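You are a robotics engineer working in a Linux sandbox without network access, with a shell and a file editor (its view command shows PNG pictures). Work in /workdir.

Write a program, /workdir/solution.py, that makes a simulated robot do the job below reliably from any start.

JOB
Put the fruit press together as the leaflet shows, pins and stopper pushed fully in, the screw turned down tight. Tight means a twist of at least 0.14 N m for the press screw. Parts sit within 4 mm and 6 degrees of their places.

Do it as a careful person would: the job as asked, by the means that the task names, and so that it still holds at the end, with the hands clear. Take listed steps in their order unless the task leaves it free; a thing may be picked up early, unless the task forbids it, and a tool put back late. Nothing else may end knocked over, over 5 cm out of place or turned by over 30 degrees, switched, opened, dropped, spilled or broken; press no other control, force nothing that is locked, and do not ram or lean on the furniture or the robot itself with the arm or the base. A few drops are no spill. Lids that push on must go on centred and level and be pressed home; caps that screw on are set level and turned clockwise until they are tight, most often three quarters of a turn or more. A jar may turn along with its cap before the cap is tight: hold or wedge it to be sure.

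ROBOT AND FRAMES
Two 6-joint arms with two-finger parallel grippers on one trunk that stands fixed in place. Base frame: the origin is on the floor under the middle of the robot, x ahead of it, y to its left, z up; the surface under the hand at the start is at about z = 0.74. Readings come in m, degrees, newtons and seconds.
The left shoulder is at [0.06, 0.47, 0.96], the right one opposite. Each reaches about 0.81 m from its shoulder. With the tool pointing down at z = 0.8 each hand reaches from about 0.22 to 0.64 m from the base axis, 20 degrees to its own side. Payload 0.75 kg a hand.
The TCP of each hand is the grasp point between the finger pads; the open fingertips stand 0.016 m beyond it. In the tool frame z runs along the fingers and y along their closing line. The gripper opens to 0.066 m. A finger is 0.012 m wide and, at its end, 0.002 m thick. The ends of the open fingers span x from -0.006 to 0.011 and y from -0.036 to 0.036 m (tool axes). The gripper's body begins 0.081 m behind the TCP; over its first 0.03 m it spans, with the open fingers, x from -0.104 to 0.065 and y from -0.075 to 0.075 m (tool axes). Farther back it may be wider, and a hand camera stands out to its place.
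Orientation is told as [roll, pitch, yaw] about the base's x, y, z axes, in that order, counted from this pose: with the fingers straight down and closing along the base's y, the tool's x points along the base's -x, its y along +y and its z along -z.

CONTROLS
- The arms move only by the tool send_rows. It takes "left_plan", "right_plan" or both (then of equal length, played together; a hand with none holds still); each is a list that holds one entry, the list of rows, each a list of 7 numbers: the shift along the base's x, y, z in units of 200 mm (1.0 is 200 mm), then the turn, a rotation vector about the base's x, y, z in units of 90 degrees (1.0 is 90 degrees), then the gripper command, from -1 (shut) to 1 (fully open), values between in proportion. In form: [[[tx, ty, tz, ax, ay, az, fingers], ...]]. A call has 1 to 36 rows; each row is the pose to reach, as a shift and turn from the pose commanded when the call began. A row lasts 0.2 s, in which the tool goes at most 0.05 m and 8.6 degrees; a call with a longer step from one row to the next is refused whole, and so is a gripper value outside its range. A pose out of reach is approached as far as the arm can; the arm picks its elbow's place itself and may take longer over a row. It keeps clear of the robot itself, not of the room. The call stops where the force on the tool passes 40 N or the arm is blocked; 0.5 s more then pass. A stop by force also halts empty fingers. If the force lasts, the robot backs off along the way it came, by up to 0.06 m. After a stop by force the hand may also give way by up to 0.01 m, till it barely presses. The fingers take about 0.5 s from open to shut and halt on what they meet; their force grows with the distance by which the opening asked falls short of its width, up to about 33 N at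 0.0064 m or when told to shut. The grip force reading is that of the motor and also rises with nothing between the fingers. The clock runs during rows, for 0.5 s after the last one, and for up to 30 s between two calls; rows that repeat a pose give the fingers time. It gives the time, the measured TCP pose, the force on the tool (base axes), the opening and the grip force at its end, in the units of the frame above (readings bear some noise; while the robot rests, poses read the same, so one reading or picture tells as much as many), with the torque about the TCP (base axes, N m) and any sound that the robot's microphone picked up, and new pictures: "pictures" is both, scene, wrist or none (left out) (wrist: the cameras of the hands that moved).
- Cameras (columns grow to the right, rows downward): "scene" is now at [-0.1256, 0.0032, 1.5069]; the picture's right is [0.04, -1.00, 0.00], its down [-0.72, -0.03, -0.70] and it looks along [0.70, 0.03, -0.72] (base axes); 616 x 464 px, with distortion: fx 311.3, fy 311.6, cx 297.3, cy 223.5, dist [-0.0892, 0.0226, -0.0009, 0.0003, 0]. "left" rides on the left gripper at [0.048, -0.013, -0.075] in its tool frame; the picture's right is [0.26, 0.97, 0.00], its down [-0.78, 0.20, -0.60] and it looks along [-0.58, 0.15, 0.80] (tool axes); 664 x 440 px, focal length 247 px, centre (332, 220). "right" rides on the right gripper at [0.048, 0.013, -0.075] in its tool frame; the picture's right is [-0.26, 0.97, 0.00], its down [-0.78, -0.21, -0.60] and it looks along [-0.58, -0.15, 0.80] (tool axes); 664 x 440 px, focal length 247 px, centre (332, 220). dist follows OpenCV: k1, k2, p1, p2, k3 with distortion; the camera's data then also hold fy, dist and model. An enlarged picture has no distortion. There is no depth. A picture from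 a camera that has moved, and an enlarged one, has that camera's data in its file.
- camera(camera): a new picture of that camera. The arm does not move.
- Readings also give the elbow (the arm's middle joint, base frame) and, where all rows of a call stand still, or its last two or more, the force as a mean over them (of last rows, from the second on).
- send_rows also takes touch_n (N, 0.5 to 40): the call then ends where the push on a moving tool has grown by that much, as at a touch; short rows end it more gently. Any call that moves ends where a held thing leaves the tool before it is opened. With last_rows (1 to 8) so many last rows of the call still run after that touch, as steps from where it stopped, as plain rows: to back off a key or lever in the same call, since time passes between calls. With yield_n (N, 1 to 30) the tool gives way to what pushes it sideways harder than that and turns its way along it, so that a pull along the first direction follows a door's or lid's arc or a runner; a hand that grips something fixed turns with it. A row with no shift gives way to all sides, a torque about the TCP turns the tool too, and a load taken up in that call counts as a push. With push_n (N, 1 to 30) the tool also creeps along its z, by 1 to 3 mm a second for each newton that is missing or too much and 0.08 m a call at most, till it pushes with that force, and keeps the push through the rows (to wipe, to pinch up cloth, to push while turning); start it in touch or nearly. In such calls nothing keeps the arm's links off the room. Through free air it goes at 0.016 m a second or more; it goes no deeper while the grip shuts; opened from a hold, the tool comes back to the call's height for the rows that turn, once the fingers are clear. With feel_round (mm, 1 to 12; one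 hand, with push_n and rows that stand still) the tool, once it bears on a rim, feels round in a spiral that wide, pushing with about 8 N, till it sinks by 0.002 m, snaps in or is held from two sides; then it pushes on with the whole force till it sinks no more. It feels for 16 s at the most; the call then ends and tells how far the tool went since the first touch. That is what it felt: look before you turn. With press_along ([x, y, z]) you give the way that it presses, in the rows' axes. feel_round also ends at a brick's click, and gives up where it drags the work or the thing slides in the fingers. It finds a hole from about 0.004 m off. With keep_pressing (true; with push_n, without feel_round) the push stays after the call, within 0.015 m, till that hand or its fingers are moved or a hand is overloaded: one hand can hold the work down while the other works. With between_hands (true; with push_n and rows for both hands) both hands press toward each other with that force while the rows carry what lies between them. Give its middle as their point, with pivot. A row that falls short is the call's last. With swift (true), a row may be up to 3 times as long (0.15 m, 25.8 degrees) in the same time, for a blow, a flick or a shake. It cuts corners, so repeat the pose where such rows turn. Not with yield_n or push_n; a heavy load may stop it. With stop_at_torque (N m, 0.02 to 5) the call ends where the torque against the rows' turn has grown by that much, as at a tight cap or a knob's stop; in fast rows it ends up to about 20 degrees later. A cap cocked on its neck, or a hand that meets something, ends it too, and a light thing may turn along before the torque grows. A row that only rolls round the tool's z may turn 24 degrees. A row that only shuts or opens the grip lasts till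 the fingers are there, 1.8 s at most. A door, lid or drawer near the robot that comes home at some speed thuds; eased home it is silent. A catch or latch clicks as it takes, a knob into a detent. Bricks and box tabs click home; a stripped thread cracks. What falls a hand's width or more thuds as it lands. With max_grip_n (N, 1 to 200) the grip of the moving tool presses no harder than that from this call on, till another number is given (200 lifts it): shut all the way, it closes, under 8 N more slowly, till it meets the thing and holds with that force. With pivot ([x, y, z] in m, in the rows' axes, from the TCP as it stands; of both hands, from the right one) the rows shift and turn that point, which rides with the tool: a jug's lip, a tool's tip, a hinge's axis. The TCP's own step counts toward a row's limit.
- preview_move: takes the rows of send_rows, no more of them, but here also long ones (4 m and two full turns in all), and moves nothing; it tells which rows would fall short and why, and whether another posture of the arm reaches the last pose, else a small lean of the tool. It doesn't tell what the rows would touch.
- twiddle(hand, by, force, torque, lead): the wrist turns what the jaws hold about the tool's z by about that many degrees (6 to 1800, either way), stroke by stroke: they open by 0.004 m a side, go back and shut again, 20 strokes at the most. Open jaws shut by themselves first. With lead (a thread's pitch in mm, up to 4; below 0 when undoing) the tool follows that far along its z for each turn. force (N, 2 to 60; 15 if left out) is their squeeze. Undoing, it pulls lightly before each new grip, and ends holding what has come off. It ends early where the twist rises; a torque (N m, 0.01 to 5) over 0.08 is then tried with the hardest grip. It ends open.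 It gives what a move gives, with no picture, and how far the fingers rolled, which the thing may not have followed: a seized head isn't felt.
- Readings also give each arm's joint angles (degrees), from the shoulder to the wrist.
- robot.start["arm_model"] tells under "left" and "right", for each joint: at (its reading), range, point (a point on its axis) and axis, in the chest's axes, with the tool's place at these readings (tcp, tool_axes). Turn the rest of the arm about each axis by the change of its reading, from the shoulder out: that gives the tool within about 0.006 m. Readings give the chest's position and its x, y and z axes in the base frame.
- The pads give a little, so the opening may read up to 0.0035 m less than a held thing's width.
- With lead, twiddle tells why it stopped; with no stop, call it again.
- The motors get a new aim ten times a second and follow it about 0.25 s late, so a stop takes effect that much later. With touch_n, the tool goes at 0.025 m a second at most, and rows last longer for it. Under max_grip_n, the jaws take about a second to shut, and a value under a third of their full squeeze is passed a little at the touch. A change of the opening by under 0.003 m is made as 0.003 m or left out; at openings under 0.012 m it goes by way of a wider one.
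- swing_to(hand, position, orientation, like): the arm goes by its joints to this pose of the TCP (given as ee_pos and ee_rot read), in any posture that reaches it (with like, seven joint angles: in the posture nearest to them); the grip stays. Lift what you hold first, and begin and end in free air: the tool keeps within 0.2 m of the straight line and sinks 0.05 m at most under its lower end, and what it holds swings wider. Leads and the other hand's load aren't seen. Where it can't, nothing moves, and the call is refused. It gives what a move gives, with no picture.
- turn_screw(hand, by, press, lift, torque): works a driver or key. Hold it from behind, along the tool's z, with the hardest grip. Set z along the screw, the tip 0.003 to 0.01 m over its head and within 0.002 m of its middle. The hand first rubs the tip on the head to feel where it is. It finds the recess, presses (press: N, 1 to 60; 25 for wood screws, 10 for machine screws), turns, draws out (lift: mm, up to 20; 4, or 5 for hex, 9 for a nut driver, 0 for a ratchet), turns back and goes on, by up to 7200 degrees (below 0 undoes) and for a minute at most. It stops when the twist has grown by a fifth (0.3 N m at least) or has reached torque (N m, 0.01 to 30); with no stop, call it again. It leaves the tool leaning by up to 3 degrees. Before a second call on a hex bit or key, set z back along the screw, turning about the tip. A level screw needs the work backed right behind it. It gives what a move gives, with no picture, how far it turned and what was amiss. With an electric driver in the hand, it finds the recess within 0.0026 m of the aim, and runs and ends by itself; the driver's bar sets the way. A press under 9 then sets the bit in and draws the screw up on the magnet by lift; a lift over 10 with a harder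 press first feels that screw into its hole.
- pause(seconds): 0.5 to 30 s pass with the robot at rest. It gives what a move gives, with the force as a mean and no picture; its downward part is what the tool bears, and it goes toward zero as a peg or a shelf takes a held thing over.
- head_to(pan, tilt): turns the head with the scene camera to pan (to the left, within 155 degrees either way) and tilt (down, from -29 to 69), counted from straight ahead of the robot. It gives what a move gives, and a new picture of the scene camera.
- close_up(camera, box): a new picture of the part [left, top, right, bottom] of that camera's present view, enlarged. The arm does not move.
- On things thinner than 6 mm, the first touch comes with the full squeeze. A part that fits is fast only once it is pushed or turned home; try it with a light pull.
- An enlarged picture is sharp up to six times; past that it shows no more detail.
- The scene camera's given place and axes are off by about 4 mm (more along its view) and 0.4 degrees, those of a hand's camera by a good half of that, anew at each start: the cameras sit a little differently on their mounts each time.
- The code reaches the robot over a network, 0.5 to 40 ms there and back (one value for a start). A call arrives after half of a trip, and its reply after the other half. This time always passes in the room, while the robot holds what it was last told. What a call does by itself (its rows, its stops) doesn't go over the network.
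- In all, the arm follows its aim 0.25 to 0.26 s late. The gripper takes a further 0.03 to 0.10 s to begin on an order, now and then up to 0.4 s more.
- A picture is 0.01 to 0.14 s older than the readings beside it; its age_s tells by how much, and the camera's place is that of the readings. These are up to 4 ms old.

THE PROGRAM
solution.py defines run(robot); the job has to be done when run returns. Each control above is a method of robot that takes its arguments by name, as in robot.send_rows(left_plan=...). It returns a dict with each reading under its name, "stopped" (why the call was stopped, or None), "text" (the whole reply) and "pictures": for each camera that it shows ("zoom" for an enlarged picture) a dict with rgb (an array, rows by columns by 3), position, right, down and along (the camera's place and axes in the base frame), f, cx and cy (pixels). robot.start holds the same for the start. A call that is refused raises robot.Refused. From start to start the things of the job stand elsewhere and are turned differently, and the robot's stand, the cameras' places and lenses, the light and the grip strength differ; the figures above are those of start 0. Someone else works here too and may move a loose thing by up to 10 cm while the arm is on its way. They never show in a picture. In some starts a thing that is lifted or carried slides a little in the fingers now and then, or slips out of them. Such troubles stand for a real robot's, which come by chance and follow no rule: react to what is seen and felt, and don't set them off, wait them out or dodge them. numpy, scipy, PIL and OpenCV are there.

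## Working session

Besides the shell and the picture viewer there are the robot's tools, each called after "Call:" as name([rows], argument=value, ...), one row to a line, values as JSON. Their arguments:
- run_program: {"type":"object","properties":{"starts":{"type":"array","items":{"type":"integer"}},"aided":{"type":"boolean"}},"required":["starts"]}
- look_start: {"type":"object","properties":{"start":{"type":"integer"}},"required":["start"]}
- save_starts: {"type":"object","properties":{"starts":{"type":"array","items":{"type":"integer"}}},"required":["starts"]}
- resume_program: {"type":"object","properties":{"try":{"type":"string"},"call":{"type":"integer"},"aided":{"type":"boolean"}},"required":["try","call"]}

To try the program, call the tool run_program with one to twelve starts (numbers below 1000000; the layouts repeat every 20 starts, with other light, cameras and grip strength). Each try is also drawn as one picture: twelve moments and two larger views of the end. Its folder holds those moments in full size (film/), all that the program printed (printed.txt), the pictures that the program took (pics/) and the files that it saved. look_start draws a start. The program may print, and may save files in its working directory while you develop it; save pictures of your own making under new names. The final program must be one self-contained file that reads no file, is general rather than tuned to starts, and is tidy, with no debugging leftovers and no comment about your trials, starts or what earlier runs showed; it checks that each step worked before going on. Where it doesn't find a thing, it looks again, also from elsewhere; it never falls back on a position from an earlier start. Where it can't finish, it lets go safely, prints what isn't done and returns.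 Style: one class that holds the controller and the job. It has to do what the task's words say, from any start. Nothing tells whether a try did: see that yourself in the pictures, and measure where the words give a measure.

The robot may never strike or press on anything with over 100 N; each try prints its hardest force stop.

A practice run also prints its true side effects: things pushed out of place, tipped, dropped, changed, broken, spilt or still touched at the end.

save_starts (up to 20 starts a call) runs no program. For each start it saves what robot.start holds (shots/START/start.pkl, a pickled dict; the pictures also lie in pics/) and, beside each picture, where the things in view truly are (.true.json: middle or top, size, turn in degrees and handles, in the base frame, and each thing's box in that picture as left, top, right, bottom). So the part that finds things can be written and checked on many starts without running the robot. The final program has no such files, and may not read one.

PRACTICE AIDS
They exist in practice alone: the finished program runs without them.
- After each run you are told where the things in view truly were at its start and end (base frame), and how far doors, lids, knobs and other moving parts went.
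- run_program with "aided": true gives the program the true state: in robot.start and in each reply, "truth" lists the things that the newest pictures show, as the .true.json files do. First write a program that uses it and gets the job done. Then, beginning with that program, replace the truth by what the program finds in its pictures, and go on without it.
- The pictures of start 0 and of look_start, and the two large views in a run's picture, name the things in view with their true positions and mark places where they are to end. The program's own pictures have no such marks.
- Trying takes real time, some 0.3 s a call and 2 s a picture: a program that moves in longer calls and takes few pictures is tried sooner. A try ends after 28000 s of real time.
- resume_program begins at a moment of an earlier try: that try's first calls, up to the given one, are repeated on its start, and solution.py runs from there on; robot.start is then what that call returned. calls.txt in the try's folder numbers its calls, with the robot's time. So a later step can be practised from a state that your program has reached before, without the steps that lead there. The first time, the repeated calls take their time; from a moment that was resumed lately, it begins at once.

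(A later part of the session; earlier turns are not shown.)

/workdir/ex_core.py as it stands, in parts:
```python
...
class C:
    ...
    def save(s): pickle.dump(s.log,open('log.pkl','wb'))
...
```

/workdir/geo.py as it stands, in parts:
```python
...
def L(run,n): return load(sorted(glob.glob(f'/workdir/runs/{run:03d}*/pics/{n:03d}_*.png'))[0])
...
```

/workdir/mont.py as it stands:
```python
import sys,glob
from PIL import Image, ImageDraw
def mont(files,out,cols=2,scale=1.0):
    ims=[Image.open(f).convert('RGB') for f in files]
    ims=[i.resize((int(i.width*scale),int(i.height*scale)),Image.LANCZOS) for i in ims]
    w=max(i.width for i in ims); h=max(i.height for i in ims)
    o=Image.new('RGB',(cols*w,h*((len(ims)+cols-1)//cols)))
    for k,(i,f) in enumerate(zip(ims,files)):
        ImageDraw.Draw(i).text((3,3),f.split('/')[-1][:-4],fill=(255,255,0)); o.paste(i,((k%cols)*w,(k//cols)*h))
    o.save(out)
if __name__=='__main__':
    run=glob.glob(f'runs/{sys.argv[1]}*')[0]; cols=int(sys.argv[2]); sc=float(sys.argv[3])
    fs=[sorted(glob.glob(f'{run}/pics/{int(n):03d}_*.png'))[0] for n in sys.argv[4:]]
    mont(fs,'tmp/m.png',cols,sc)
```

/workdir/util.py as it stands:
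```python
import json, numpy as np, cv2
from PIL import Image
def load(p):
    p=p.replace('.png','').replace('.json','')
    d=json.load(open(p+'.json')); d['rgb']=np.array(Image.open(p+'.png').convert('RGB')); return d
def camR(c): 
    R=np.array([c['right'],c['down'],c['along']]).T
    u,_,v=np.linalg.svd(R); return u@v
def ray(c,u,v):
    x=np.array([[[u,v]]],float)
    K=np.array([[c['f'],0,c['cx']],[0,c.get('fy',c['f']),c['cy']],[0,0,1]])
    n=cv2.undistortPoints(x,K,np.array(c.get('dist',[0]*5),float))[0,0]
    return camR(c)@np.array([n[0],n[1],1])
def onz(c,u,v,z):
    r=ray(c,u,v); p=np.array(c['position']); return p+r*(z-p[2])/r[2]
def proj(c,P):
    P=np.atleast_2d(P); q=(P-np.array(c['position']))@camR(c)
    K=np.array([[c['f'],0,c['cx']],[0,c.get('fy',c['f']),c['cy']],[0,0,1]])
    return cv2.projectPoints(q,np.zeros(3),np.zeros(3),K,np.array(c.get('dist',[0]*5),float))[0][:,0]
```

```bash
cd /workdir
cat > c1.py <<'E'
from geo import *
import pickle
a,b=L(4,36),L(4,37); print([ (k,a[k],b[k]) for k in('position','along','f','cx','cy')])
a,b=L(3,2),L(3,3); print([ (k,a[k],b[k]) for k in('position','along','f','cx','cy')]); print(open(glob.glob('runs/003*/calls.txt')[0]).read()[:600])
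pts=dict(red=[.585,.05,.776],redside=[.459,.1,.76],stave=[.594,.377,.80],stavetop=[.66,.377,.859],brown=[.443,-.385,.765],table=[.42,.06,.74],table2=[.5,.35,.74],yoke=[.457,-.385,.87])
out={k:[] for k in pts}; ims=[]
for s in range(20):
    c=pickle.load(open(f'shots/{s}/start.pkl','rb'))['pictures']['scene']
    T_=json.load(open(f'shots/{s}/pics/000_scene.true.json'))['things']; P=dict(pts)
    for t in T_:
        if t['name']=='thrust cap': P['cap']=t['centre']
        if t['name']=='press plunger': P['plunger']=t['centre']
    for k,p in P.items():
        u,v=proj(c,np.array(p,float))[0].round().astype(int); out.setdefault(k,[]).append(c['rgb'][v,u].astype(float)+4)
    u,v=proj(c,np.array([.55,.03,.8]))[0].round().astype(int); ims.append(np.pad(c['rgb'],((50,50),(50,50),(0,0)))[v-40:v+140,u-180:u+280])
for k,v in out.items():
    v=np.log(np.array(v)); print(k,'R/G',np.percentile(v[:,0]-v[:,1],[5,25,50,75,95]).round(2),'G/B',np.percentile(v[:,1]-v[:,2],[5,25,50,75,95]).round(2),'V',np.exp(np.percentile(v.max(1),[5,50,95])).round())
Image.fromarray(np.vstack([np.hstack(ims[i:i+3]) for i in range(0,18,3)])).save('tmp/m.png')
c=L(3,2); Image.fromarray(cv2.resize(c['rgb'][90:260,110:330],None,fx=4,fy=4,interpolation=cv2.INTER_CUBIC)).save('tmp/m1.png')
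E
python c1.py
```

```text
[('position', [0.577, 0.4382, 0.9791], [0.577, 0.4382, 0.9791]), ('along', [-0.0453, -0.4351, -0.8992], [-0.0453, -0.4351, -0.8992]), ('f', 246.6, 493.2), ('cx', 332.0, 372.8), ('cy', 220.0, 320.0)]
[('position', [-0.1256, 0.0032, 1.5069], [-0.1256, 0.0032, 1.5069]), ('along', [0.6954, 0.0269, -0.7182], [0.6954, 0.0269, -0.7182]), ('f', 311.3, 1790.0), ('cx', 297.3, 335.8), ('cy', 223.5, 193.2)]
1 3.8 s send_rows
2 3.8 s camera
3 3.8 s close_up
4 3.8 s close_up
5 3.9 s close_up
6 3.9 s close_up
7 3.9 s close_up
8 4.0 s close_up
9 4.0 s close_up
10 4.0 s close_up
11 4.0 s close_up
12 6.5 s swing_to
13 6.6 s camera
14 9.4 s swing_to
15 9.4 s camera
16 11.1 s swing_to
17 11.2 s camera
18 14.6 s swing_to
19 14.6 s camera
20 18.8 s swing_to
21 18.8 s camera
22 23.2 s swing_to
23 23.2 s camera
24 25.7 s swing_to
25 27.5 s swing_to
26 27.5 s camera
27 30.4 s swing_to
28 30.4 s camera
29 35.2 s swing_to
30 35.2 s camera
31 37.8 s swing_to
32 37.8 s camera
33 41.1 s swing_to
34 41.1 s camera

red R/G [1.06 1.16 1.19 1.22 1.26] G/B [0.17 0.23 0.26 0.29 0.32] V [137. 177. 212.]
redside R/G [-0.17 -0.12 -0.09 -0.03  0.21] G/B [-0.11 -0.09 -0.07 -0.04 -0.01] V [ 69. 106. 134.]
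stave R/G [0.09 0.14 0.2  0.24 0.28] G/B [0.32 0.4  0.42 0.44 0.48] V [215. 244. 259.]
stavetop R/G [0.06 0.18 0.26 0.31 0.34] G/B [0.08 0.22 0.33 0.4  0.47] V [141. 214. 257.]
brown R/G [0.36 0.41 0.44 0.46 0.47] G/B [0.43 0.46 0.5  0.53 0.57] V [ 93. 112. 128.]
table R/G [-0.16 -0.14 -0.12 -0.11 -0.1 ] G/B [-0.15 -0.1  -0.08 -0.05 -0.02] V [126. 147. 188.]
table2 R/G [-0.16 -0.13 -0.11 -0.09 -0.02] G/B [-0.09 -0.07 -0.05 -0.02  0.01] V [ 94. 138. 170.]
yoke R/G [0.34 0.8  1.11 1.15 1.22] G/B [-0.03  0.04  0.09  0.13  0.2 ] V [105. 141. 166.]
plunger R/G [0.13 0.16 0.2  0.24 0.27] G/B [0.35 0.4  0.42 0.49 0.5 ] V [218. 236. 259.]
cap R/G [0.25 0.39 0.44 0.46 0.5 ] G/B [0.81 1.02 1.14 1.21 1.34] V [ 74. 105. 120.]
```

View /workdir/tmp/m.png

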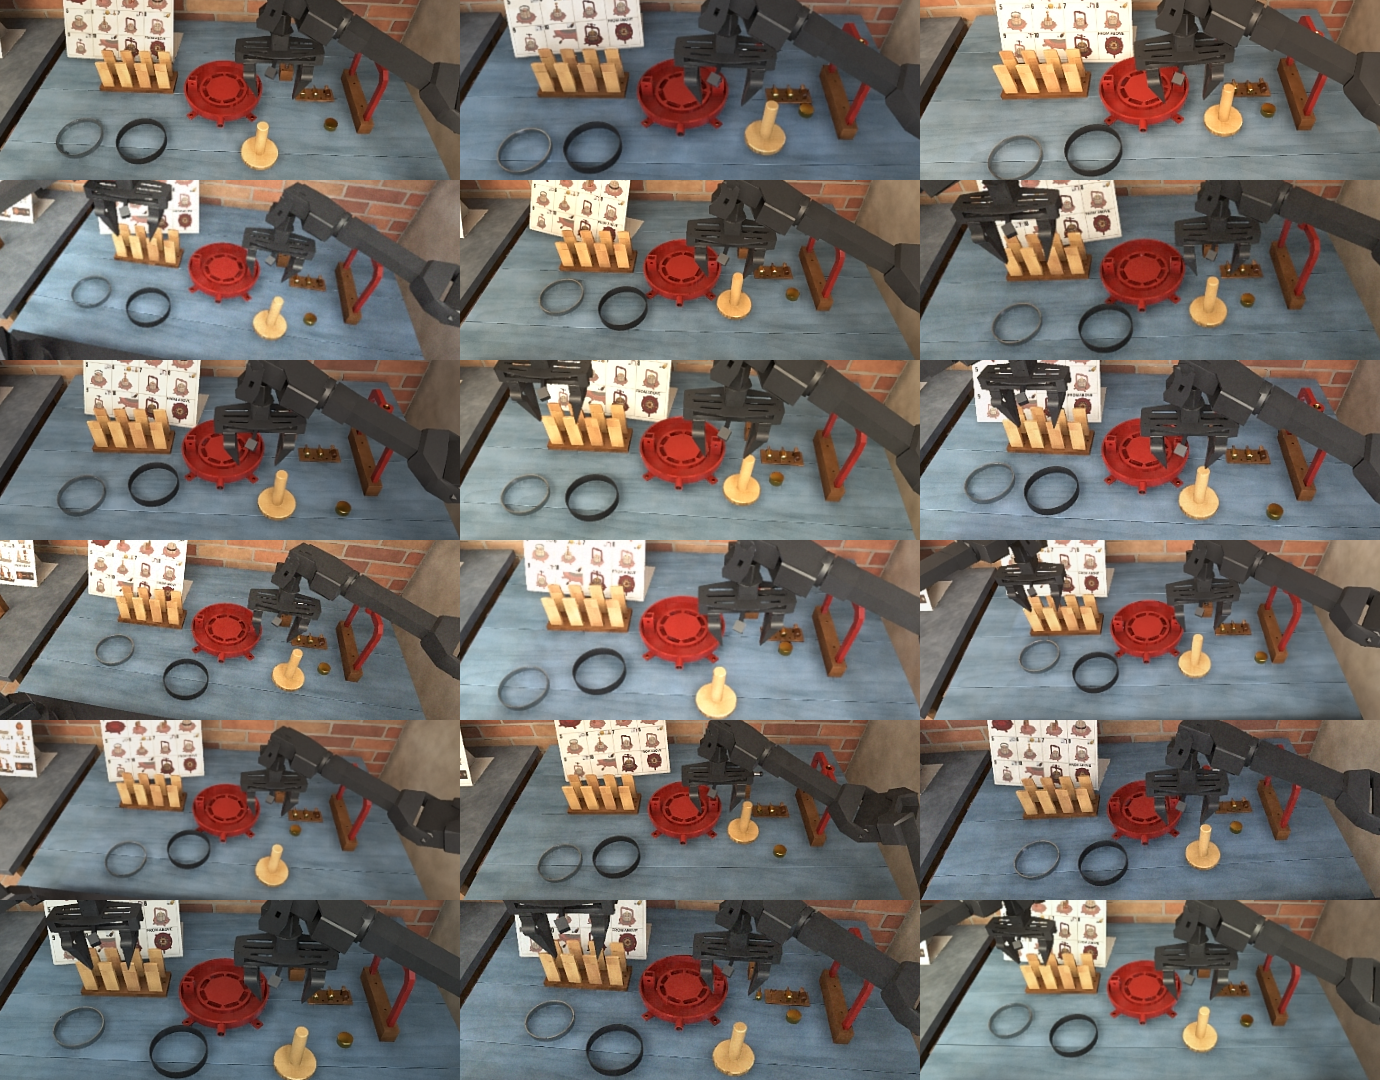

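```bash
cd /workdir; cat > c2.py <<'E'
from geo import *
import pickle
par,X,views=pickle.load(open('tmp/w1.pkl','rb')); print(' '.join(f'{k}={v*1000:.1f}' for k,v in par.items()))
c=L(3,2)
from mont import mont
import os
a=Image.open('tmp/m1.png'); b=Image.open(glob.glob('runs/006*/pics/021_zoom.png')[0]); d=Image.open(glob.glob('runs/006*/pics/008_zoom.png')[0]);e=Image.open(glob.glob('runs/004*/pics/041_zoom.png')[0]);f=Image.open(glob.glob('runs/004*/pics/082_zoom.png')[0])
o=Image.new('RGB',(880+664,1120)); o.paste(a,(0,0)); o.paste(b,(880,0)); o.paste(d,(880,440)); o.paste(e,(0,680)); o.save('tmp/m.png')
E
python c2.py
```

```text
x=585.1 y=50.0 yaw=0.0 Ro=126.7 Ri=120.6 zr=44.2 Rp=76.9 zp=36.1 a=53.2 w=20.1 Rs=68.5 ys=98.0 hx=12.5 hy=14.9 ix=7.7 iy=10.8 zs=74.0 rh=4.6 zh=60.4 zo=32.2 ro=10.4 ri=7.6 xo=152.9 fw=11.6 fr=146.1 fz=5.2 kx=630.0 ky=345.1 khx=47.8 khy=127.9 kz=15.6 sdx=0.5 sw=19.4 sR=67.4 sz=87.8 sw2=19.3 sR2=62.5 sh=115.0 pR=52.1 pz=16.1 pr=15.0 pch=2.0 cR=19.5 wRo=72.3 wRi=72.3 nRo=67.8 nRi=64.9 thx=121.7 thy=19.9 tz=45.8 yt=6.9 yw=9.7 yz1=190.0 yb0=200.6 yb1=222.2 yco=202.1 yxo=82.2 yci=180.7 yxi=72.2 yR=18.0 yn0=198.7 yn1=224.6 yr=10.0 cx=591.7 cy=-255.0 chx=21.1 chy=64.7 cz=5.1 Pr=8.9 Pl=23.1 Ps=3.8 Sr=9.0 Sl=23.0 Ss=5.9 pc=2.0 pdx=0.2 bx=685.3 by=-165.0 bh=21.8 bz=46.1 hR=15.0 h0=87.5 h1=114.0 hc=3.0 tr=7.6 hb=99.6 br=3.4 bl=55.9 kr=6.3 kl=62.0
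```

View /workdir/tmp/m.png

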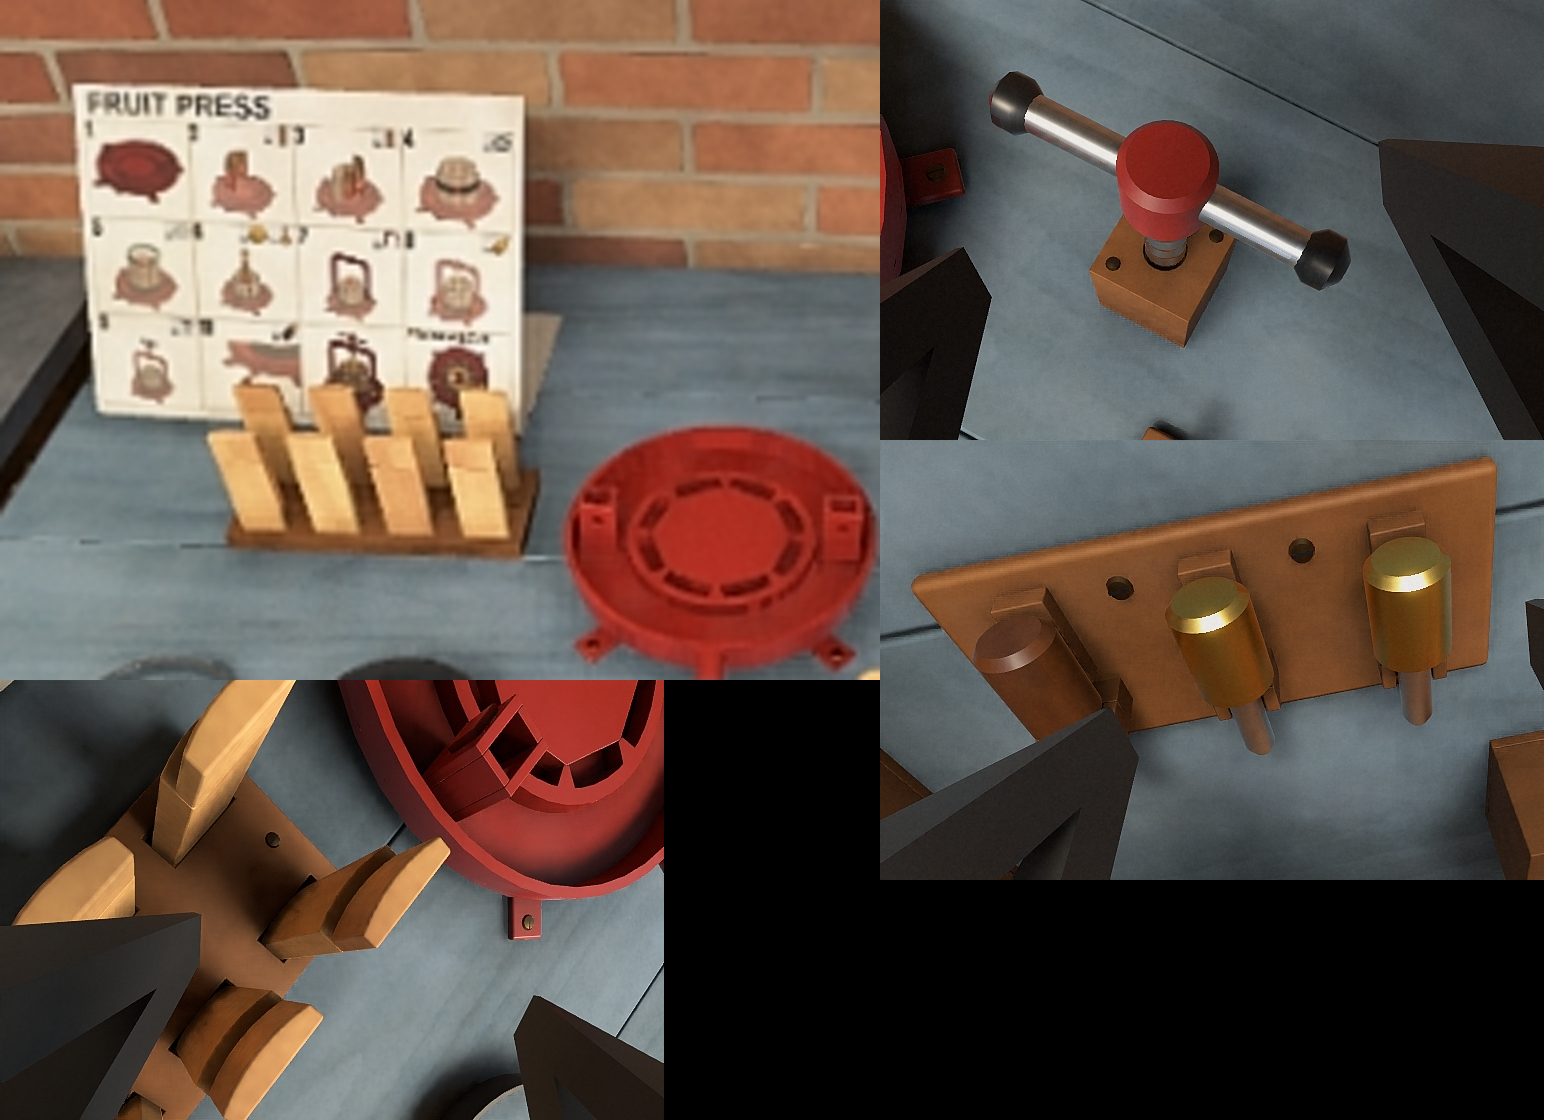

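```bash
mkdir -p /workdir/src; cd /workdir; cat > src/a_geometry.py <<'E'
"""Put the fruit press together with two soft arms.

Every thing is known by its shape. Its place, and the true place of each hand, is found by fitting
the edges of these shapes to the pictures. Poses are 4 x 4 matrices in the base frame, in metres.
"""
from types import SimpleNamespace as Record

import cv2
import numpy as np
from scipy.spatial.transform import Rotation

MM = 0.001
TABLE = 0.74
UP = np.array([0.0, 0.0, 1.0])


# ---------------------------------------------------------------- poses

def turn(axis, degrees):
    """The rotation matrix about the axis 'x', 'y' or 'z'."""
    c, s = np.cos(np.radians(degrees)), np.sin(np.radians(degrees))
    return np.array({'x': [[1, 0, 0], [0, c, -s], [0, s, c]],
                     'y': [[c, 0, s], [0, 1, 0], [-s, 0, c]],
                     'z': [[c, -s, 0], [s, c, 0], [0, 0, 1]]}[axis])


def pose_of(position, axes):
    pose = np.eye(4)
    pose[:3, :3], pose[:3, 3] = axes, position
    return pose


def at(x=0, y=0, z=0, yaw=0, pitch=0, roll=0):
    """A pose given in millimetres and degrees."""
    return pose_of(np.array([x, y, z]) * MM, turn('z', yaw) @ turn('y', pitch) @ turn('x', roll))


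def inverse(pose):
    return pose_of(-pose[:3, 3] @ pose[:3, :3], pose[:3, :3].T)


def carry(pose, points):
    """Points of a body in the frame in which its pose (or each of a stack of poses) is given."""
    return points @ np.swapaxes(pose[..., :3, :3], -1, -2) + pose[..., None, :3, 3]


def shifted(pose, shift):
    return pose_of(pose[:3, 3] + shift, pose[:3, :3])


def twisted(pose, twist):
    """The pose shifted by twist[:3] and turned about its own origin by twist[3:], in base axes."""
    return pose_of(pose[:3, 3] + twist[:3], Rotation.from_rotvec(twist[3:]).as_matrix() @ pose[:3, :3])


def twist_between(start, end):
    rotation = Rotation.from_matrix(end[:3, :3] @ start[:3, :3].T).as_rotvec()
    return np.r_[end[:3, 3] - start[:3, 3], rotation]


def gap(start, end):
    """How far two poses are apart, in millimetres and degrees."""
    twist = twist_between(start, end)
    return np.linalg.norm(twist[:3]) / MM, np.degrees(np.linalg.norm(twist[3:]))


def spread(shift, angle, axes=np.eye(3)):
    """The twists by which a pose is uncertain, as columns; given in millimetres and degrees."""
    sizes = np.r_[np.broadcast_to(shift, 3) * MM, np.radians(np.broadcast_to(angle, 3))]
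    return (np.kron(np.eye(2), axes) * sizes)[:, sizes > 0]


def unit(vector):
    return np.asarray(vector) / np.linalg.norm(vector)


def bearing(vector):
    return np.degrees(np.arctan2(vector[1], vector[0]))


def wrapped(degrees, period=360):
    return (degrees + period / 2) % period - period / 2


# ---------------------------------------------------------------- arms

SIDE = {'left': 1, 'right': -1}
OTHER = {'left': 'right', 'right': 'left'}
SHOULDER = {hand: np.array([0.06, 0.47 * side, 0.96]) for hand, side in SIDE.items()}
JOINT_SIGNS = {hand: np.array([-side, 1, 1, -side, 1, -side]) for hand, side in SIDE.items()}
UPPER_ARM, FOREARM, WRIST = np.array([0.0595, 0, 0.3]), 0.3, 0.1997
FINGERS_DOWN = np.diag([-1.0, 1.0, -1.0])
OPEN = 0.066


def links(hand, joints):
    """The frames of the six links and of the tool, for joint angles in degrees."""
    upper = turn('z', joints[0]) @ turn('y', joints[1])
    fore = upper @ turn('y', joints[2] - 90)
    rolled = fore @ turn('x', joints[3])
    bent = rolled @ turn('y', joints[4])
    tool = bent @ turn('x', joints[5]) @ turn('y', 90)
    elbow = SHOULDER[hand] + upper @ UPPER_ARM
    wrist = elbow + FOREARM * fore[:, 0]
    return Record(tool=pose_of(wrist + WRIST * tool[:, 2], tool), upper=pose_of(SHOULDER[hand], upper),
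                  fore=pose_of(elbow, fore), pivots=np.array([SHOULDER[hand]] * 2 + [elbow] + [wrist] * 3),
                  axes=np.array([UP, upper[:, 1], upper[:, 1], fore[:, 0], rolled[:, 1], tool[:, 2]]))


def jacobian(arm):
    """The tool's twist for a turn of one degree in each joint."""
    return np.radians(np.c_[np.cross(arm.axes, arm.tool[:3, 3] - arm.pivots), arm.axes].T)


def solve_arm(hand, pose, near=None):
    """The joint angles for a pose of the tool, nearest to those given; None if it is out of reach."""
    wrist = pose[:3, 3] - WRIST * pose[:3, 2] - SHOULDER[hand]
    upper, span = np.linalg.norm(UPPER_ARM), np.linalg.norm(wrist)
    if not 0.2 < span < upper + FOREARM - 0.001:
        return None
    crook = np.degrees(np.arctan2(UPPER_ARM[0], UPPER_ARM[2]))
    rise = np.arcsin(wrist[2] / span) + np.arccos((span ** 2 + upper ** 2 - FOREARM ** 2) / (2 * upper * span))
    bend = np.arccos((span ** 2 - upper ** 2 - FOREARM ** 2) / (2 * upper * FOREARM))
    waist, shoulder, elbow = bearing(wrist), 90 - crook - np.degrees(rise), np.degrees(bend) + crook
    rest = (turn('z', waist) @ turn('y', shoulder + elbow - 90)).T @ pose[:3, :3] @ turn('y', -90)
    options = []
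    for sign in (1, -1):
        roll = np.degrees(np.arctan2(sign * rest[1, 0], -sign * rest[2, 0]))
        pitch = sign * np.degrees(np.arccos(np.clip(rest[0, 0], -1, 1)))
        spin = np.degrees(np.arctan2(sign * rest[0, 1], sign * rest[0, 2]))
        if abs(roll) < 170 and -100 < pitch < 122 and abs(spin) < 172:
            options.append(np.array([waist, shoulder, elbow, roll, pitch, spin]))
    if near is None:
        return min(options, key=lambda joints: abs(joints[3]), default=None)
    return min(options, key=lambda joints: abs(joints - near).sum(), default=None)


def joint_play(arm):
    """By how many degrees each joint sags under the arm's weight, and by how many friction holds it back."""
    tool = arm.tool[:3, :3] * 0.1
    levers = np.array([arm.pivots[2] - arm.pivots[1], arm.pivots[3] - arm.pivots[2], tool[:, 2], tool[:, 0]])
    softness = np.array([[0, 0, 0, 0], [3.57, 2.41, 1.9, -0.6], [0, 1.1, 1.2, -0.4],
                         [0, 0, 4.3, -1.2], [0, 0, 1.9, -1.3], [0, 0, 0, -1.3]])
    sag = (arm.axes * (softness @ np.cross(levers, -UP))).sum(axis=1)
    return sag, np.array([0.16, 0.53 + 0.5 * abs(sag[1]), 0.43, 0.18, 0.24, 0.16])


# ---------------------------------------------------------------- shapes, in millimetres

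def lines(corners, closed=False):
    """Straight edges from corner to corner."""
    corners = np.array(corners, float) * MM
    features = []
    for a, b in zip(corners, np.roll(corners, -1, axis=0)[:None if closed else -1]):
        count = int(np.clip(np.linalg.norm(b - a) / 0.005, 3, 16))
        share = 0.05 + 0.9 * (np.arange(count)[:, None] + 0.5) / count
        features.append(('edge', np.eye(4), (a + share * (b - a), np.tile((b - a) / count, (count, 1)))))
    return features


def ring(radius, z, half_angle=180):
    """A round edge about the z axis, or the part of it that lies about the x axis."""
    count = int(np.clip(radius * half_angle / 130, 16 if half_angle == 180 else 7, 80))
    step = np.radians(2 * half_angle / count)
    angle = (np.arange(count) + 0.5 - count / 2) * step
    radial = radius * MM * np.c_[np.cos(angle), np.sin(angle), 0 * angle]
    return [('edge', np.eye(4), (radial + z * MM * UP, step * np.cross(UP, radial)))]


def frame(half_x, half_y, z):
    return lines([(-half_x, -half_y, z), (half_x, -half_y, z), (half_x, half_y, z), (-half_x, half_y, z)], True)


def barrel(radius, low, high):
    """The outline of a round body about the z axis."""
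    return [('barrel', np.eye(4), np.array([radius, low, high]) * MM)]


def tube(radius, low, high, bore=-1000):
    """Round matter about the z axis."""
    return [('solid', at(z=(low + high) / 2), np.r_[np.array([radius, radius, (high - low) / 2, bore]) * MM, 1])]


def block(x, y, z):
    """Matter that fills three ranges."""
    ranges = np.array([x, y, z], float)
    return [('solid', at(*ranges.mean(axis=1)), np.r_[np.ptp(ranges, axis=1) / 2 * MM, -1, 0])]


def box(half_x, half_y, low, high):
    posts = [lines([(x, y, low), (x, y, high)])[0] for x in (-half_x, half_x) for y in (-half_y, half_y)]
    return block((-half_x, half_x), (-half_y, half_y), (low, high)) + frame(half_x, half_y, high) + posts


def rod(radius, low, high):
    return tube(radius, low, high) + barrel(radius, low, high)


def placed(pose, features):
    return [(kind, pose @ own, data) for kind, own, data in features]


def shape(colour, features):
    """Gather features into arrays: edges, outlines, solids, points on the solids and points within them."""
    edges = [(carry(pose, data[0]), data[1] @ pose[:3, :3].T) for kind, pose, data in features if kind == 'edge']
    solids = [(pose, data) for kind, pose, data in features if kind == 'solid']
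    skin, core = [], []
    for pose, (x, y, z, bore, is_round) in solids:
        ticks = [np.linspace(-half, half, int(half / 0.007) + 2) for half in (x, y, z)]
        if is_round:
            angle = np.linspace(0, 2 * np.pi, int(x / 0.002) + 6, endpoint=False)
            skin.append(carry(pose, np.array([(x * np.cos(a), x * np.sin(a), h) for a in angle for h in ticks[2]])))
        else:
            grid = np.stack(np.meshgrid(*ticks), axis=-1).reshape(-1, 3)
            skin.append(carry(pose, grid[(abs(abs(grid) - (x, y, z)) < 1e-9).sum(axis=1) >= 2]))
        reach = (x + bore) / 2 / x if bore > 0 else 0.6
        star = np.array([(1, 0, 0.6), (-1, 0, 0.6), (0, 1, -0.6), (0, -1, -0.6)]) * (reach * x, reach * y, z)
        core.append(carry(pose, star))
    return Record(colour=colour, barrels=[(pose, data) for kind, pose, data in features if kind == 'barrel'],
                  points=np.concatenate([edge[0] for edge in edges] + [np.zeros((0, 3))]),
                  steps=np.concatenate([edge[1] for edge in edges] + [np.zeros((0, 3))]),
                  frames=np.array([pose for pose, _ in solids]), sizes=np.array([size for _, size in solids]),
                  skin=np.concatenate(skin), core=np.concatenate(core))


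PLATFORM, SLOT_FLOOR, SOCKET_TOP, SOCKET_FLOOR = 36.1, 20, 74, 46
STAVE_RADIUS, STAVE_SHOULDER, STAVE_TOP = 60.8, 87.8, 115
SPOUT = at(-152.9, 0, 32.2, pitch=90)
PIN_HOLES = [at(-12.5, y, 60.4, pitch=90) for y in (-98, 98)]
POCKETS = [at(x, y, 4) for x in (-30, 30) for y in (96, 32, -32, -96)]
PIN_SEATS = [at(-14.5, y, 21, pitch=90) for y in (42, 0, -42)]


def base_shape():
    parts = tube(126.7, 0, 44.1, 120.6) + ring(126.7, 44.1) + ring(120.6, 44.1) + tube(121, 0, 22)
    parts += tube(76.9, 22, PLATFORM, 68.5) + tube(53.2, 22, PLATFORM) + ring(76.9, PLATFORM)
    slot = lines([(x, y, PLATFORM) for x, y in ((65.4, -20.15), (53.25, -20.15), (53.25, 20.15), (65.4, 20.15))])
    for k in range(8):
        parts += placed(at(yaw=22.5 + 45 * k), slot + ring(68.5, PLATFORM, 15))
    for y, hole in zip((-98, 98), PIN_HOLES):
        parts += placed(at(y=y), box(12.5, 14.9, 30, SOCKET_TOP) + frame(7.7, 10.8, SOCKET_TOP))
        parts += placed(hole, ring(4.6, 0))
    parts += placed(SPOUT, rod(10.4, 0, 24) + ring(10.4, 0) + ring(7.6, 0))
    foot = lines([(130, -11.6, 5.2), (146.1, -11.6, 5.2), (146.1, 11.6, 5.2), (130, 11.6, 5.2)])
    for k in range(4):
        parts += placed(at(yaw=45 + 90 * k), foot + block((126, 146), (-11.6, 11.6), (0, 5.2)))
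    return shape('red', parts)


def stave_shape():
    """A stave stands on its origin; x is the way that its round face looks."""
    parts = []
    for radius, low, high in ((67.6, 0, STAVE_SHOULDER), (62.5, STAVE_SHOULDER, STAVE_TOP)):
        side = np.sqrt(radius ** 2 - 19.4 ** 2)
        outline = [(side, -19.4), (54, -19.4), (54, 19.4), (side, 19.4)]
        parts += block((54, side), (-19.4, 19.4), (low, high)) + block((side, radius - 0.7), (-10, 10), (low, high))
        for x, y in outline:
            parts += lines([(x, y, low), (x, y, high)])
        parts += ring(radius, high, 16)
        if low == 0:
            parts += lines([(x, y, 0) for x, y in outline]) + ring(radius, 0, 16)
        else:
            parts += lines([(x, y, high) for x, y in outline])
    return shape('warm', placed(at(-STAVE_RADIUS), parts))


def hoop_shape(colour, outer, inner, height):
    rims = ring(outer, height) + ring(inner, height) + ring(outer, 0) + ring(inner, 0)
    return shape(colour, tube(outer, 0, height, inner) + barrel(outer, 0, height) + rims)


def yoke_shape():
    """The yoke stands on its origin, its legs on the x axis."""
    half = placed(at(98), box(9.7, 6.95, 0, 182)[:1] + frame(9.7, 6.95, 0))
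    half += block((18, 80), (-6.95, 6.95), (200.6, 222.2))
    half += placed(at(87.5, 0, 201.4, pitch=45), block((-17, 17), (-6.95, 6.95), (-11, 11)))
    for y in (-6.95, 6.95):
        half += lines([(107.7, y, 0), (107.7, y, 202.1), (82.2, y, 222.2), (19, y, 222.2)])
        half += lines([(88.3, y, 0), (88.3, y, 180.7), (72.2, y, 200.6), (19, y, 200.6)])
    nut = rod(18, 198.7, 224.6) + ring(18, 198.7) + ring(18, 224.6) + ring(10, 224.6)
    return shape('red', half + placed(at(yaw=180), half) + nut)


def screw_shape():
    """The screw stands on its tip, its bar along the y axis."""
    hub = rod(15, 83.5, 107) + ring(15, 83.5) + ring(15, 107) + ring(12, 110)
    arm = placed(at(z=96, roll=90), rod(5.5, 15, 56) + tube(8.5, 56, 69) + barrel(8.7, 60, 65))
    return shape('any', hub + rod(7.6, 0, 83.5) + arm + placed(at(yaw=180), arm))


def pin_shape(shank):
    """A pin or the stopper: its origin is the end of its head, z the way that it is pushed."""
    head = rod(9, 2, 23) + ring(7, 0) + ring(9, 2) + ring(9, 23)
    return shape('warm', head + rod(shank, 23, 47))


def cradle_shape():
    parts = box(21.1, 64.7, 0, 5.1)
    for y in (42, 0, -42):
        parts += block((-20, 17), (y - 5, y + 5), (5, 12))
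    return shape('warm', parts)


def finger_shape(side):
    """A finger in the tool frame of a shut gripper."""
    def edge(*corners):
        return lines([(x, side * y, z) for x, y, z in corners])

    parts = edge((8, -0.1, 15.2), (-0.9, -0.1, 15.3), (-24.1, 6.3, -49.3))
    parts += edge((8.9, 2.8, 14.7), (16.1, 17.5, -20.5))
    for x, y, z in (((-3, 9), (0, 4), (8, 15.5)), ((-7, 11), (1, 8), (-3, 8)), ((-12, 14), (2, 14), (-17, -3)),
                    ((-18, 18), (3, 22), (-34, -17)), ((-25, 28), (5, 38), (-81, -34))):
        parts += block(x, sorted(side * value for value in y), z)
    return shape('any', parts)


def hand_shape(side):
    parts = block((-28, 28), (-75, 75), (-108, -81)) + block((-28, 28), (-32, 32), (-215, -108))
    parts += block((-104, -58), (-23, 23), (-128, -81)) + block((-58, -28), (-20, 20), (-135, -105))
    parts += block((43, 66), sorted((-3 * side, -27 * side)), (-97, -73))
    return shape('any', parts)


SHAPES = {
    'base': base_shape(),
    'rack': shape('warm', box(47.8, 127.9, 0, 15.6)),
    'leaflet': shape('any', block((125, 300), (-110, 300), (0, 280))),
    'stand': shape('warm', box(121.7, 19.9, 0, 45.8)),
    'block': shape('warm', box(21.8, 21.8, 0, 46.1) + ring(8.5, 46.1)),
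    'cradle': cradle_shape(),
    'stave': stave_shape(),
    'wide hoop': hoop_shape('any', 72.3, 69.3, 26),
    'narrow hoop': hoop_shape('any', 67.9, 64.9, 16),
    'plunger': shape('warm', rod(52.1, 0, 14.1) + ring(52.1, 14.1) + ring(50.1, 16.1) + ring(51.5, 0.5)
                     + rod(15, 14.1, 133) + ring(15, 133) + ring(13, 135)),
    'cap': shape('warm', rod(19.7, 0, 20) + ring(19.7, 20) + ring(19.7, 0)),
    'yoke': yoke_shape(),
    'screw': screw_shape(),
    'pin': pin_shape(3.85),
    'stopper': pin_shape(5.9),
    'upper arm': shape('any', block((-25, 70), (-30, 30), (0, 330))),
    'forearm': shape('any', block((-20, 320), (-32, 32), (-28, 28))),
}


def distances(points, frames, sizes):
    """The distance of each point from each solid, below zero within it."""
    local = abs(np.einsum('nmi,mij->nmj', points[:, None] - frames[:, :3, 3], frames[:, :3, :3], optimize=True))
    over = local - sizes[:, :3]
    radius, is_round = np.hypot(local[..., 0], local[..., 1]), sizes[:, 4] > 0
    over[..., 0] = np.where(is_round, np.maximum(radius - sizes[:, 0], sizes[:, 3] - radius), over[..., 0])
    over[..., 1] = np.where(is_round, -1, over[..., 1])
    return np.linalg.norm(np.maximum(over, 0), axis=2) + np.minimum(over.max(axis=2), 0)


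def hidden(points, eye, frames, sizes):
    """Which points a solid hides from the eye."""
    rays = eye - points
    way = rays / np.linalg.norm(rays, axis=1)[:, None]
    centres = frames[:, :3, 3] - eye
    ray, solid = np.nonzero((centres ** 2).sum(axis=1) - (way @ centres.T) ** 2 < (sizes[:, :3] ** 2).sum(axis=1))
    start = np.einsum('ni,nij->nj', points[ray] - frames[solid, :3, 3], frames[solid, :3, :3])
    step = np.einsum('ni,nij->nj', rays[ray], frames[solid, :3, :3]) + 1e-12
    size = sizes[solid] - np.array([1, 1, 1, -1, 0]) * 0.3 * MM
    walls = np.array([(-size[:, :3] - start) / step, (size[:, :3] - start) / step])
    enter, leave = np.maximum(walls.min(axis=0).max(axis=1), 0), np.minimum(walls.max(axis=0).min(axis=1), 1)
    pace = (step[:, :2] ** 2).sum(axis=1)
    nearest = -(start[:, :2] * step[:, :2]).sum(axis=1) / pace
    miss = ((start[:, :2] + nearest[:, None] * step[:, :2]) ** 2).sum(axis=1)
    outer, inner = (np.sqrt(np.maximum(np.maximum(radius, 0) ** 2 - miss, 0) / pace) for radius in size[:, [0, 3]].T)
    enter = np.where(size[:, 4] > 0, np.maximum(enter, nearest - outer), enter)
    leave = np.where(size[:, 4] > 0, np.minimum(leave, nearest + outer), leave)
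    in_bore = (enter >= nearest - inner) & (leave <= nearest + inner)
    return np.isin(np.arange(len(points)), ray[(leave > enter) & ~in_bore])


# ---------------------------------------------------------------- pictures

def colour_masks(rgb):
    """Where a picture is red, and where it has the colour of wood or brass."""
    red, green, blue = np.log(cv2.blur(rgb, (3, 3)) + 6.0).transpose(2, 0, 1)
    return {'red': (red - green > 0.62) & (green - blue < 0.45), 'any': np.ones(red.shape, bool),
            'warm': (red - blue > 0.25) & (green - blue > 0.16) & (red - green < 0.3 + (green - blue))}


def edge_distances(rgb, gate):
    """For eight directions, the distance of each pixel from an edge of that direction within the gate."""
    smooth = cv2.GaussianBlur(16 * np.sqrt(rgb.astype(np.float32)), (0, 0), 1.0)
    across, down = (cv2.Sobel(smooth, -1, *order) for order in ((1, 0), (0, 1)))
    best = (across ** 2 + down ** 2).argmax(axis=2)[..., None]
    across, down = (np.take_along_axis(slope, best, 2)[..., 0] for slope in (across, down))
    edges = cv2.Canny((4 * across).astype(np.int16), (4 * down).astype(np.int16), 45, 80, L2gradient=True)
    rows, columns = np.nonzero((edges > 0) & gate)
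    direction = np.arctan2(down[rows, columns], across[rows, columns]) * 8 / np.pi
    maps = []
    for k in range(8):
        free = np.ones(edges.shape, np.uint8)
        chosen = abs(wrapped(direction - k, 8)) < 0.9
        free[rows[chosen], columns[chosen]] = 0
        maps.append(np.minimum(cv2.distanceTransform(free, cv2.DIST_L2, 3), 99))
    return np.array(maps)


def pixels(image, where):
    """The values of an image at the nearest pixels."""
    column, row = (np.clip(where[..., k] + 0.5, 0, image.shape[1 - k] - 1).astype(int) for k in (0, 1))
    return image[row, column]


def nearest_edges(image, gate, where, normals, radius):
    """How far along each normal the likeliest edge lies, and how strong it is."""
    offsets = np.arange(-radius - 1, radius + 1.01, 0.5)
    scan = where[:, None] + offsets[:, None] * normals[:, None]
    profile = 0
    for aside in (-1.5, 0, 1.5):
        line = (scan + aside * normals[:, None, ::-1] * (1, -1)).astype(np.float32)
        profile = profile + cv2.remap(image, line[..., 0], line[..., 1], cv2.INTER_LINEAR) / 3
    slope = np.linalg.norm(profile[:, 2:] - profile[:, :-2], axis=2)
    before, middle, after = slope[:, :-2], slope[:, 1:-1], slope[:, 2:]
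    peaks = (middle >= before) & (middle > after) & (middle > 2.5) & pixels(gate, scan[:, 2:-2])
    merit = peaks * np.sqrt(np.minimum(middle, 30)) * np.exp(-1.4 * (offsets[2:-2] / radius) ** 2)
    best = np.arange(len(where)), merit.argmax(axis=1)
    fine = 0.25 * (before - after)[best] / np.minimum((before - 2 * middle + after)[best], -1e-6)
    return offsets[2:-2][best[1]] + np.clip(fine, -0.3, 0.3), middle[best] * peaks[best]

E
cat > src/b_vision.py <<'E'

class PressBuilder:
    """Sees the parts, moves the arms and builds the press."""

    def __init__(self, robot):
        self.robot = robot
        self.random = np.random.default_rng(1)
        self.pose, self.shape, self.parent = {}, {}, {}
        self.arms, self.done = {}, []
        for hand, side in SIDE.items():
            self.arms[hand] = Record(joints=None, read=None, width=OPEN, aim=None, grip=OPEN, holds=None,
                                     travel=0.0, errors=[], lag=np.zeros(6))
            along, right = unit([-0.5767, 0.1528 * side, 0.8025]), unit([0.256 * side, 0.9667, 0])
            down = unit(np.cross(along, right))
            mount = pose_of([0.0476, -0.0128 * side, -0.0746], np.array([np.cross(down, along), down, along]).T)
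            self.add(hand, hand_shape(side), np.eye(4))
            self.add(hand + ' camera', None, mount, hand)
            for finger in (1, -1):
                self.add(f'{hand} finger {finger}', finger_shape(finger), np.eye(4), hand)
            for link in ('upper arm', 'forearm'):
                self.add(f'{hand} {link}', SHAPES[link], np.eye(4))
        self.note(robot.start)

    # ------------------------------------------------------------ the model of the room

    def add(self, name, form, pose, parent=None):
        self.pose[name], self.parent[name] = pose, parent
        if form is not None:
            self.shape[name] = form

    def family(self, name):
        """A body and all that rides on it."""
        riders = [self.family(child) for child, parent in self.parent.items() if parent == name]
        return sum(riders, [name])

    def put(self, name, pose):
        change = pose @ inverse(self.pose[name])
        for member in self.family(name)[1:]:
            self.pose[member] = change @ self.pose[member]
        self.pose[name] = pose

    def things(self):
        """The bodies that are not part of the robot."""
        return [name for name in self.shape if name.split()[0] not in SIDE]

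    def solids(self, names):
        frames = [self.pose[name] @ self.shape[name].frames for name in names]
        sizes = [self.shape[name].sizes for name in names]
        return np.concatenate(frames + [np.zeros((0, 4, 4))]), np.concatenate(sizes + [np.zeros((0, 5))])

    def outline(self, name, eye):
        """Points on the edges of a body as seen from the eye, and the step along the edge at each."""
        form, pose = self.shape[name], self.pose[name]
        points, steps = [carry(pose, form.points)], [form.steps @ pose[:3, :3].T]
        for own, (radius, low, high) in form.barrels:
            axes = pose @ own
            x, y, _ = carry(inverse(axes), eye[None])[0]
            count = int(np.clip((high - low) / 0.004, 2, 12))
            heights = low + (high - low) * (np.arange(count) + 0.5) / count
            for sign in (1, -1):
                angle = np.arctan2(y, x) + sign * np.arccos(min(1, radius / (np.hypot(x, y) + 1e-9)))
                points.append(carry(axes, np.outer(heights, UP) + radius * np.array([np.cos(angle), np.sin(angle), 0])))
                steps.append(np.tile(axes[:3, 2] * (high - low) / count, (count, 1)))
        return np.concatenate(points), np.concatenate(steps)

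    # ------------------------------------------------------------ seeing

    def view_of(self, camera, picture):
        rgb = np.ascontiguousarray(picture['rgb'])
        view = Record(camera=camera, eye=camera + ' camera', f=picture['f'], rgb=rgb, maps={},
                      centre=np.array([picture['cx'], picture['cy']]), size=np.array(rgb.shape[1::-1]),
                      image=cv2.GaussianBlur(rgb.astype(np.float32), (0, 0), 0.7), colours=colour_masks(rgb))
        view.gates = {colour: cv2.dilate(mask.astype(np.uint8), np.ones((7, 7))) > 0
                      for colour, mask in view.colours.items()}
        return view

    def look(self, camera, points=None, margin=0.012):
        """A picture from a camera, enlarged to the given points as far as that stays sharp."""
        if points is None:
            return self.view_of(camera, self.robot.camera(camera=camera)['pictures'][camera])
        lens = self.robot.start['pictures'][camera]
        size = np.array(lens['rgb'].shape[1::-1])
        local = carry(inverse(self.pose[camera + ' camera']), np.asarray(points))
        depth = np.maximum(local[:, 2:], 0.03)
        slopes = local[:, :2] / depth
        squares = (slopes ** 2).sum(axis=1)[:, None]
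        bend = lens['dist'][:2] if lens.get('dist') is not None else (0, 0)
        where = lens['f'] * slopes * (1 + bend[0] * squares + bend[1] * squares ** 2) + (lens['cx'], lens['cy'])
        border = lens['f'] * margin / depth
        low, high = np.clip([(where - border).min(axis=0), (where + border).max(axis=0)], 0, size)
        half = size * np.clip(((high - low) / size).max(), 1 / 6, 0.99) / 2
        middle = np.clip((low + high) / 2, half, size - half)
        reply = self.robot.close_up(camera=camera, box=np.r_[middle - half, middle + half].tolist())
        return self.view_of(camera, reply['pictures']['zoom'])

    def project(self, view, points):
        """Where points lie in a view, and how far ahead of the camera."""
        eye = self.pose[view.eye]
        local = (points - eye[:3, 3]) @ eye[:3, :3]
        return view.centre + view.f * local[..., :2] / np.maximum(local[..., 2:], 0.005), local[..., 2]

    def finger_mask(self, view):
        """The part of a hand camera's picture that its own fingers cover."""
        mask = np.zeros(view.size[::-1], np.uint8)
        blade = np.array([(8.5, -0.5, 16), (-1.5, -0.5, 16), (9.5, 3.5, 16), (-25, 6, -50), (22, 5, -43),
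                          (21, 27, -43), (-25, 27, -50)])
        knuckle = np.array([(x, y, z) for x, z in ((21, -42), (27, -46), (30, -54), (-26, -52), (-26, -81))
                            for y in (5, 41)])
        for finger in (1, -1):
            for piece in (blade, knuckle):
                corners = carry(self.pose[f'{view.camera} finger {finger}'], piece * (1, finger, 1) * MM)
                hull = cv2.convexHull(self.project(view, corners)[0].astype(np.int32))
                cv2.fillConvexPoly(mask, hull, 1)
        return cv2.dilate(mask, np.ones((7, 7))) > 0

    def samples(self, view, names):
        """The points on the edges of these bodies that a view should show, and how they move in it."""
        eye = self.pose[view.eye]
        outlines = [self.outline(name, eye[:3, 3]) for name in names]
        points, steps = (np.concatenate(column) for column in zip(*outlines))
        owner = np.repeat(np.arange(len(names)), [len(outline[0]) for outline in outlines])
        where, depth = self.project(view, points)
        along = self.project(view, points + steps)[0] - self.project(view, points - steps)[0]
        length = np.linalg.norm(along, axis=1) / 2
        keep = (depth > 0.015) & (length > 0.3) & ((where > 3) & (where < view.size - 4)).all(axis=1)
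        if view.camera in SIDE and not names[0].startswith(view.camera):
            keep &= ~pixels(self.finger_mask(view), where)
        screens = [name for name in self.shape if name != 'leaflet' and not name.startswith(view.camera)]
        keep[keep] = ~hidden(points[keep], eye[:3, 3], *self.solids(screens))
        where, depth = where[keep], depth[keep]
        slopes = (where - view.centre) / view.f
        motion = (eye[:3, :2].T - slopes[..., None] * eye[:3, 2]) * (view.f / depth)[:, None, None]
        return Record(view=view, names=names, points=points[keep], owner=owner[keep], where=where, motion=motion,
                      normals=along[keep, ::-1] * (0.5, -0.5) / length[keep, None],
                      weights=np.minimum(length[keep] / 4, 1),
                      colours=np.array([self.shape[name].colour for name in names])[owner[keep]])

    def sensitivity(self, seen, free):
        """How the samples move in their picture with each of the free twists."""
        columns = []
        for name, twists in free.items():
            family = self.family(name)
            sign = np.isin(seen.names, family)[seen.owner] - float(seen.view.eye in family)
            lever = (seen.points - self.pose[name][:3, 3])[:, None]
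            moves = np.concatenate([seen.motion, np.cross(lever, seen.motion)], axis=2)
            columns.append(sign[:, None, None] * moves @ twists)
        return np.concatenate(columns, axis=2)

    def edge_gaps(self, view, colour, where, normals):
        """How far it is from these pixels to the next edge of like direction."""
        if colour not in view.maps:
            view.maps[colour] = edge_distances(view.rgb, view.gates[colour])
        direction = np.round(np.arctan2(normals[..., 1], normals[..., 0]) * 8 / np.pi).astype(int) % 8
        spot = np.clip(where + 0.5, 0, view.size - 1).astype(int)
        return view.maps[colour][direction, spot[..., 1], spot[..., 0]]

    def nudge(self, free, amounts):
        for name, twists in free.items():
            self.put(name, twisted(self.pose[name], twists @ amounts[:twists.shape[1]]))
            amounts = amounts[twists.shape[1]:]

    def hunt(self, views, free, names):
        """The amounts of the free twists that bring most edges onto edges, searched at random from coarse to fine."""
        groups = []
        for view in views:
            seen = self.samples(view, names)
            moves = self.sensitivity(seen, free)
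            useful = seen.weights * (abs(moves).max(axis=(1, 2)) > 0.05)
            chosen = self.random.random(len(useful)) < useful * 260 / max(useful.sum(), 260)
            for colour in set(seen.colours[chosen]):
                part = chosen & (seen.colours == colour)
                groups.append((view, colour, seen.where[part], seen.normals[part], moves[part].astype(np.float32)))
        size = sum(twists.shape[1] for twists in free.values())
        if not groups:
            return np.zeros(size)
        across = np.concatenate([np.einsum('ni,nik->nk', group[3], group[4]) for group in groups])
        metric = across.T @ across / len(across)
        blur = np.clip(np.sqrt(np.trace(metric)) / 3, 1.5, 9)
        trials = self.random.normal(0, 1.3, (3000, size))
        trials[0] = 0
        for _ in range(6):
            score = -1.5 * (trials ** 2).sum(axis=1)
            for view, colour, where, normals, moves in groups:
                moved = where + (trials.astype(np.float32) @ moves.reshape(-1, size).T).reshape(len(trials), -1, 2)
                score += (1 / (1 + (self.edge_gaps(view, colour, moved, normals) / blur) ** 2)).sum(axis=1)
            best = trials[np.argsort(-score)[:40]]
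            noise = np.linalg.cholesky(np.linalg.inv(2 * np.eye(size) + metric / (0.6 * blur) ** 2))
            trials = np.r_[best, np.repeat(best, 20, axis=0) + self.random.normal(size=(800, size)) @ noise.T]
            blur = max(0.6 * blur, 1.2)
        return best[0]

    def fit(self, views, free, names=None, hunt=True):
        """Move the free bodies, within their spreads, until the edges of the named ones lie on those in the views.

        Returns for each named body how many of its edge points were in view and what share of them was met.
        """
        names = names or self.things()
        amounts = np.zeros(sum(twists.shape[1] for twists in free.values()))
        if hunt:
            amounts = self.hunt(views, free, names)
            self.nudge(free, amounts)
        for radius in (4, 3, 2, 2):
            rows, misses, weights, owners, shown = [], [], [], [], []
            for view in views:
                seen = self.samples(view, names)
                miss, strength = np.zeros((2, len(seen.where)))
                for colour in set(seen.colours):
                    part = seen.colours == colour
                    miss[part], strength[part] = nearest_edges(view.image, view.gates[colour], seen.where[part],
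                                                               seen.normals[part], radius)
                rows.append(np.einsum('ni,nik->nk', seen.normals, self.sensitivity(seen, free)))
                misses.append(miss)
                weights.append(seen.weights * np.minimum(strength / 12, 1))
                owners.append(seen.owner)
                shown.append(seen.weights)
            rows, misses, weights, owners, shown = map(np.concatenate, (rows, misses, weights, owners, shown))
            step = np.zeros_like(amounts)
            for scale in np.geomspace(radius / 2, radius / 5, 6):
                trust = weights / (1 + ((misses - rows @ step) / scale) ** 2)
                normal = rows.T @ (rows * trust[:, None]) + np.eye(len(step))
                step = np.linalg.solve(normal, rows.T @ (trust * misses) - amounts)
            self.nudge(free, step)
            amounts = amounts + step
        met = shown * (weights > 0) * (abs(misses - rows @ step) < 0.8)
        result = Record(amount={}, share={}, doubt={})
        for index, name in enumerate(names):
            result.amount[name] = shown[owners == index].sum()
            result.share[name] = met[owners == index].sum() / (result.amount[name] + 3)
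        result.met, result.overall = met.sum(), met.sum() / (shown.sum() + 3)
        covariance = np.linalg.inv(normal)
        for name, twists in free.items():
            count = twists.shape[1]
            result.doubt[name] = twists @ covariance[:count, :count] @ twists.T
            covariance = covariance[count:, count:]
        return result

E
```

```text
(no output)
```

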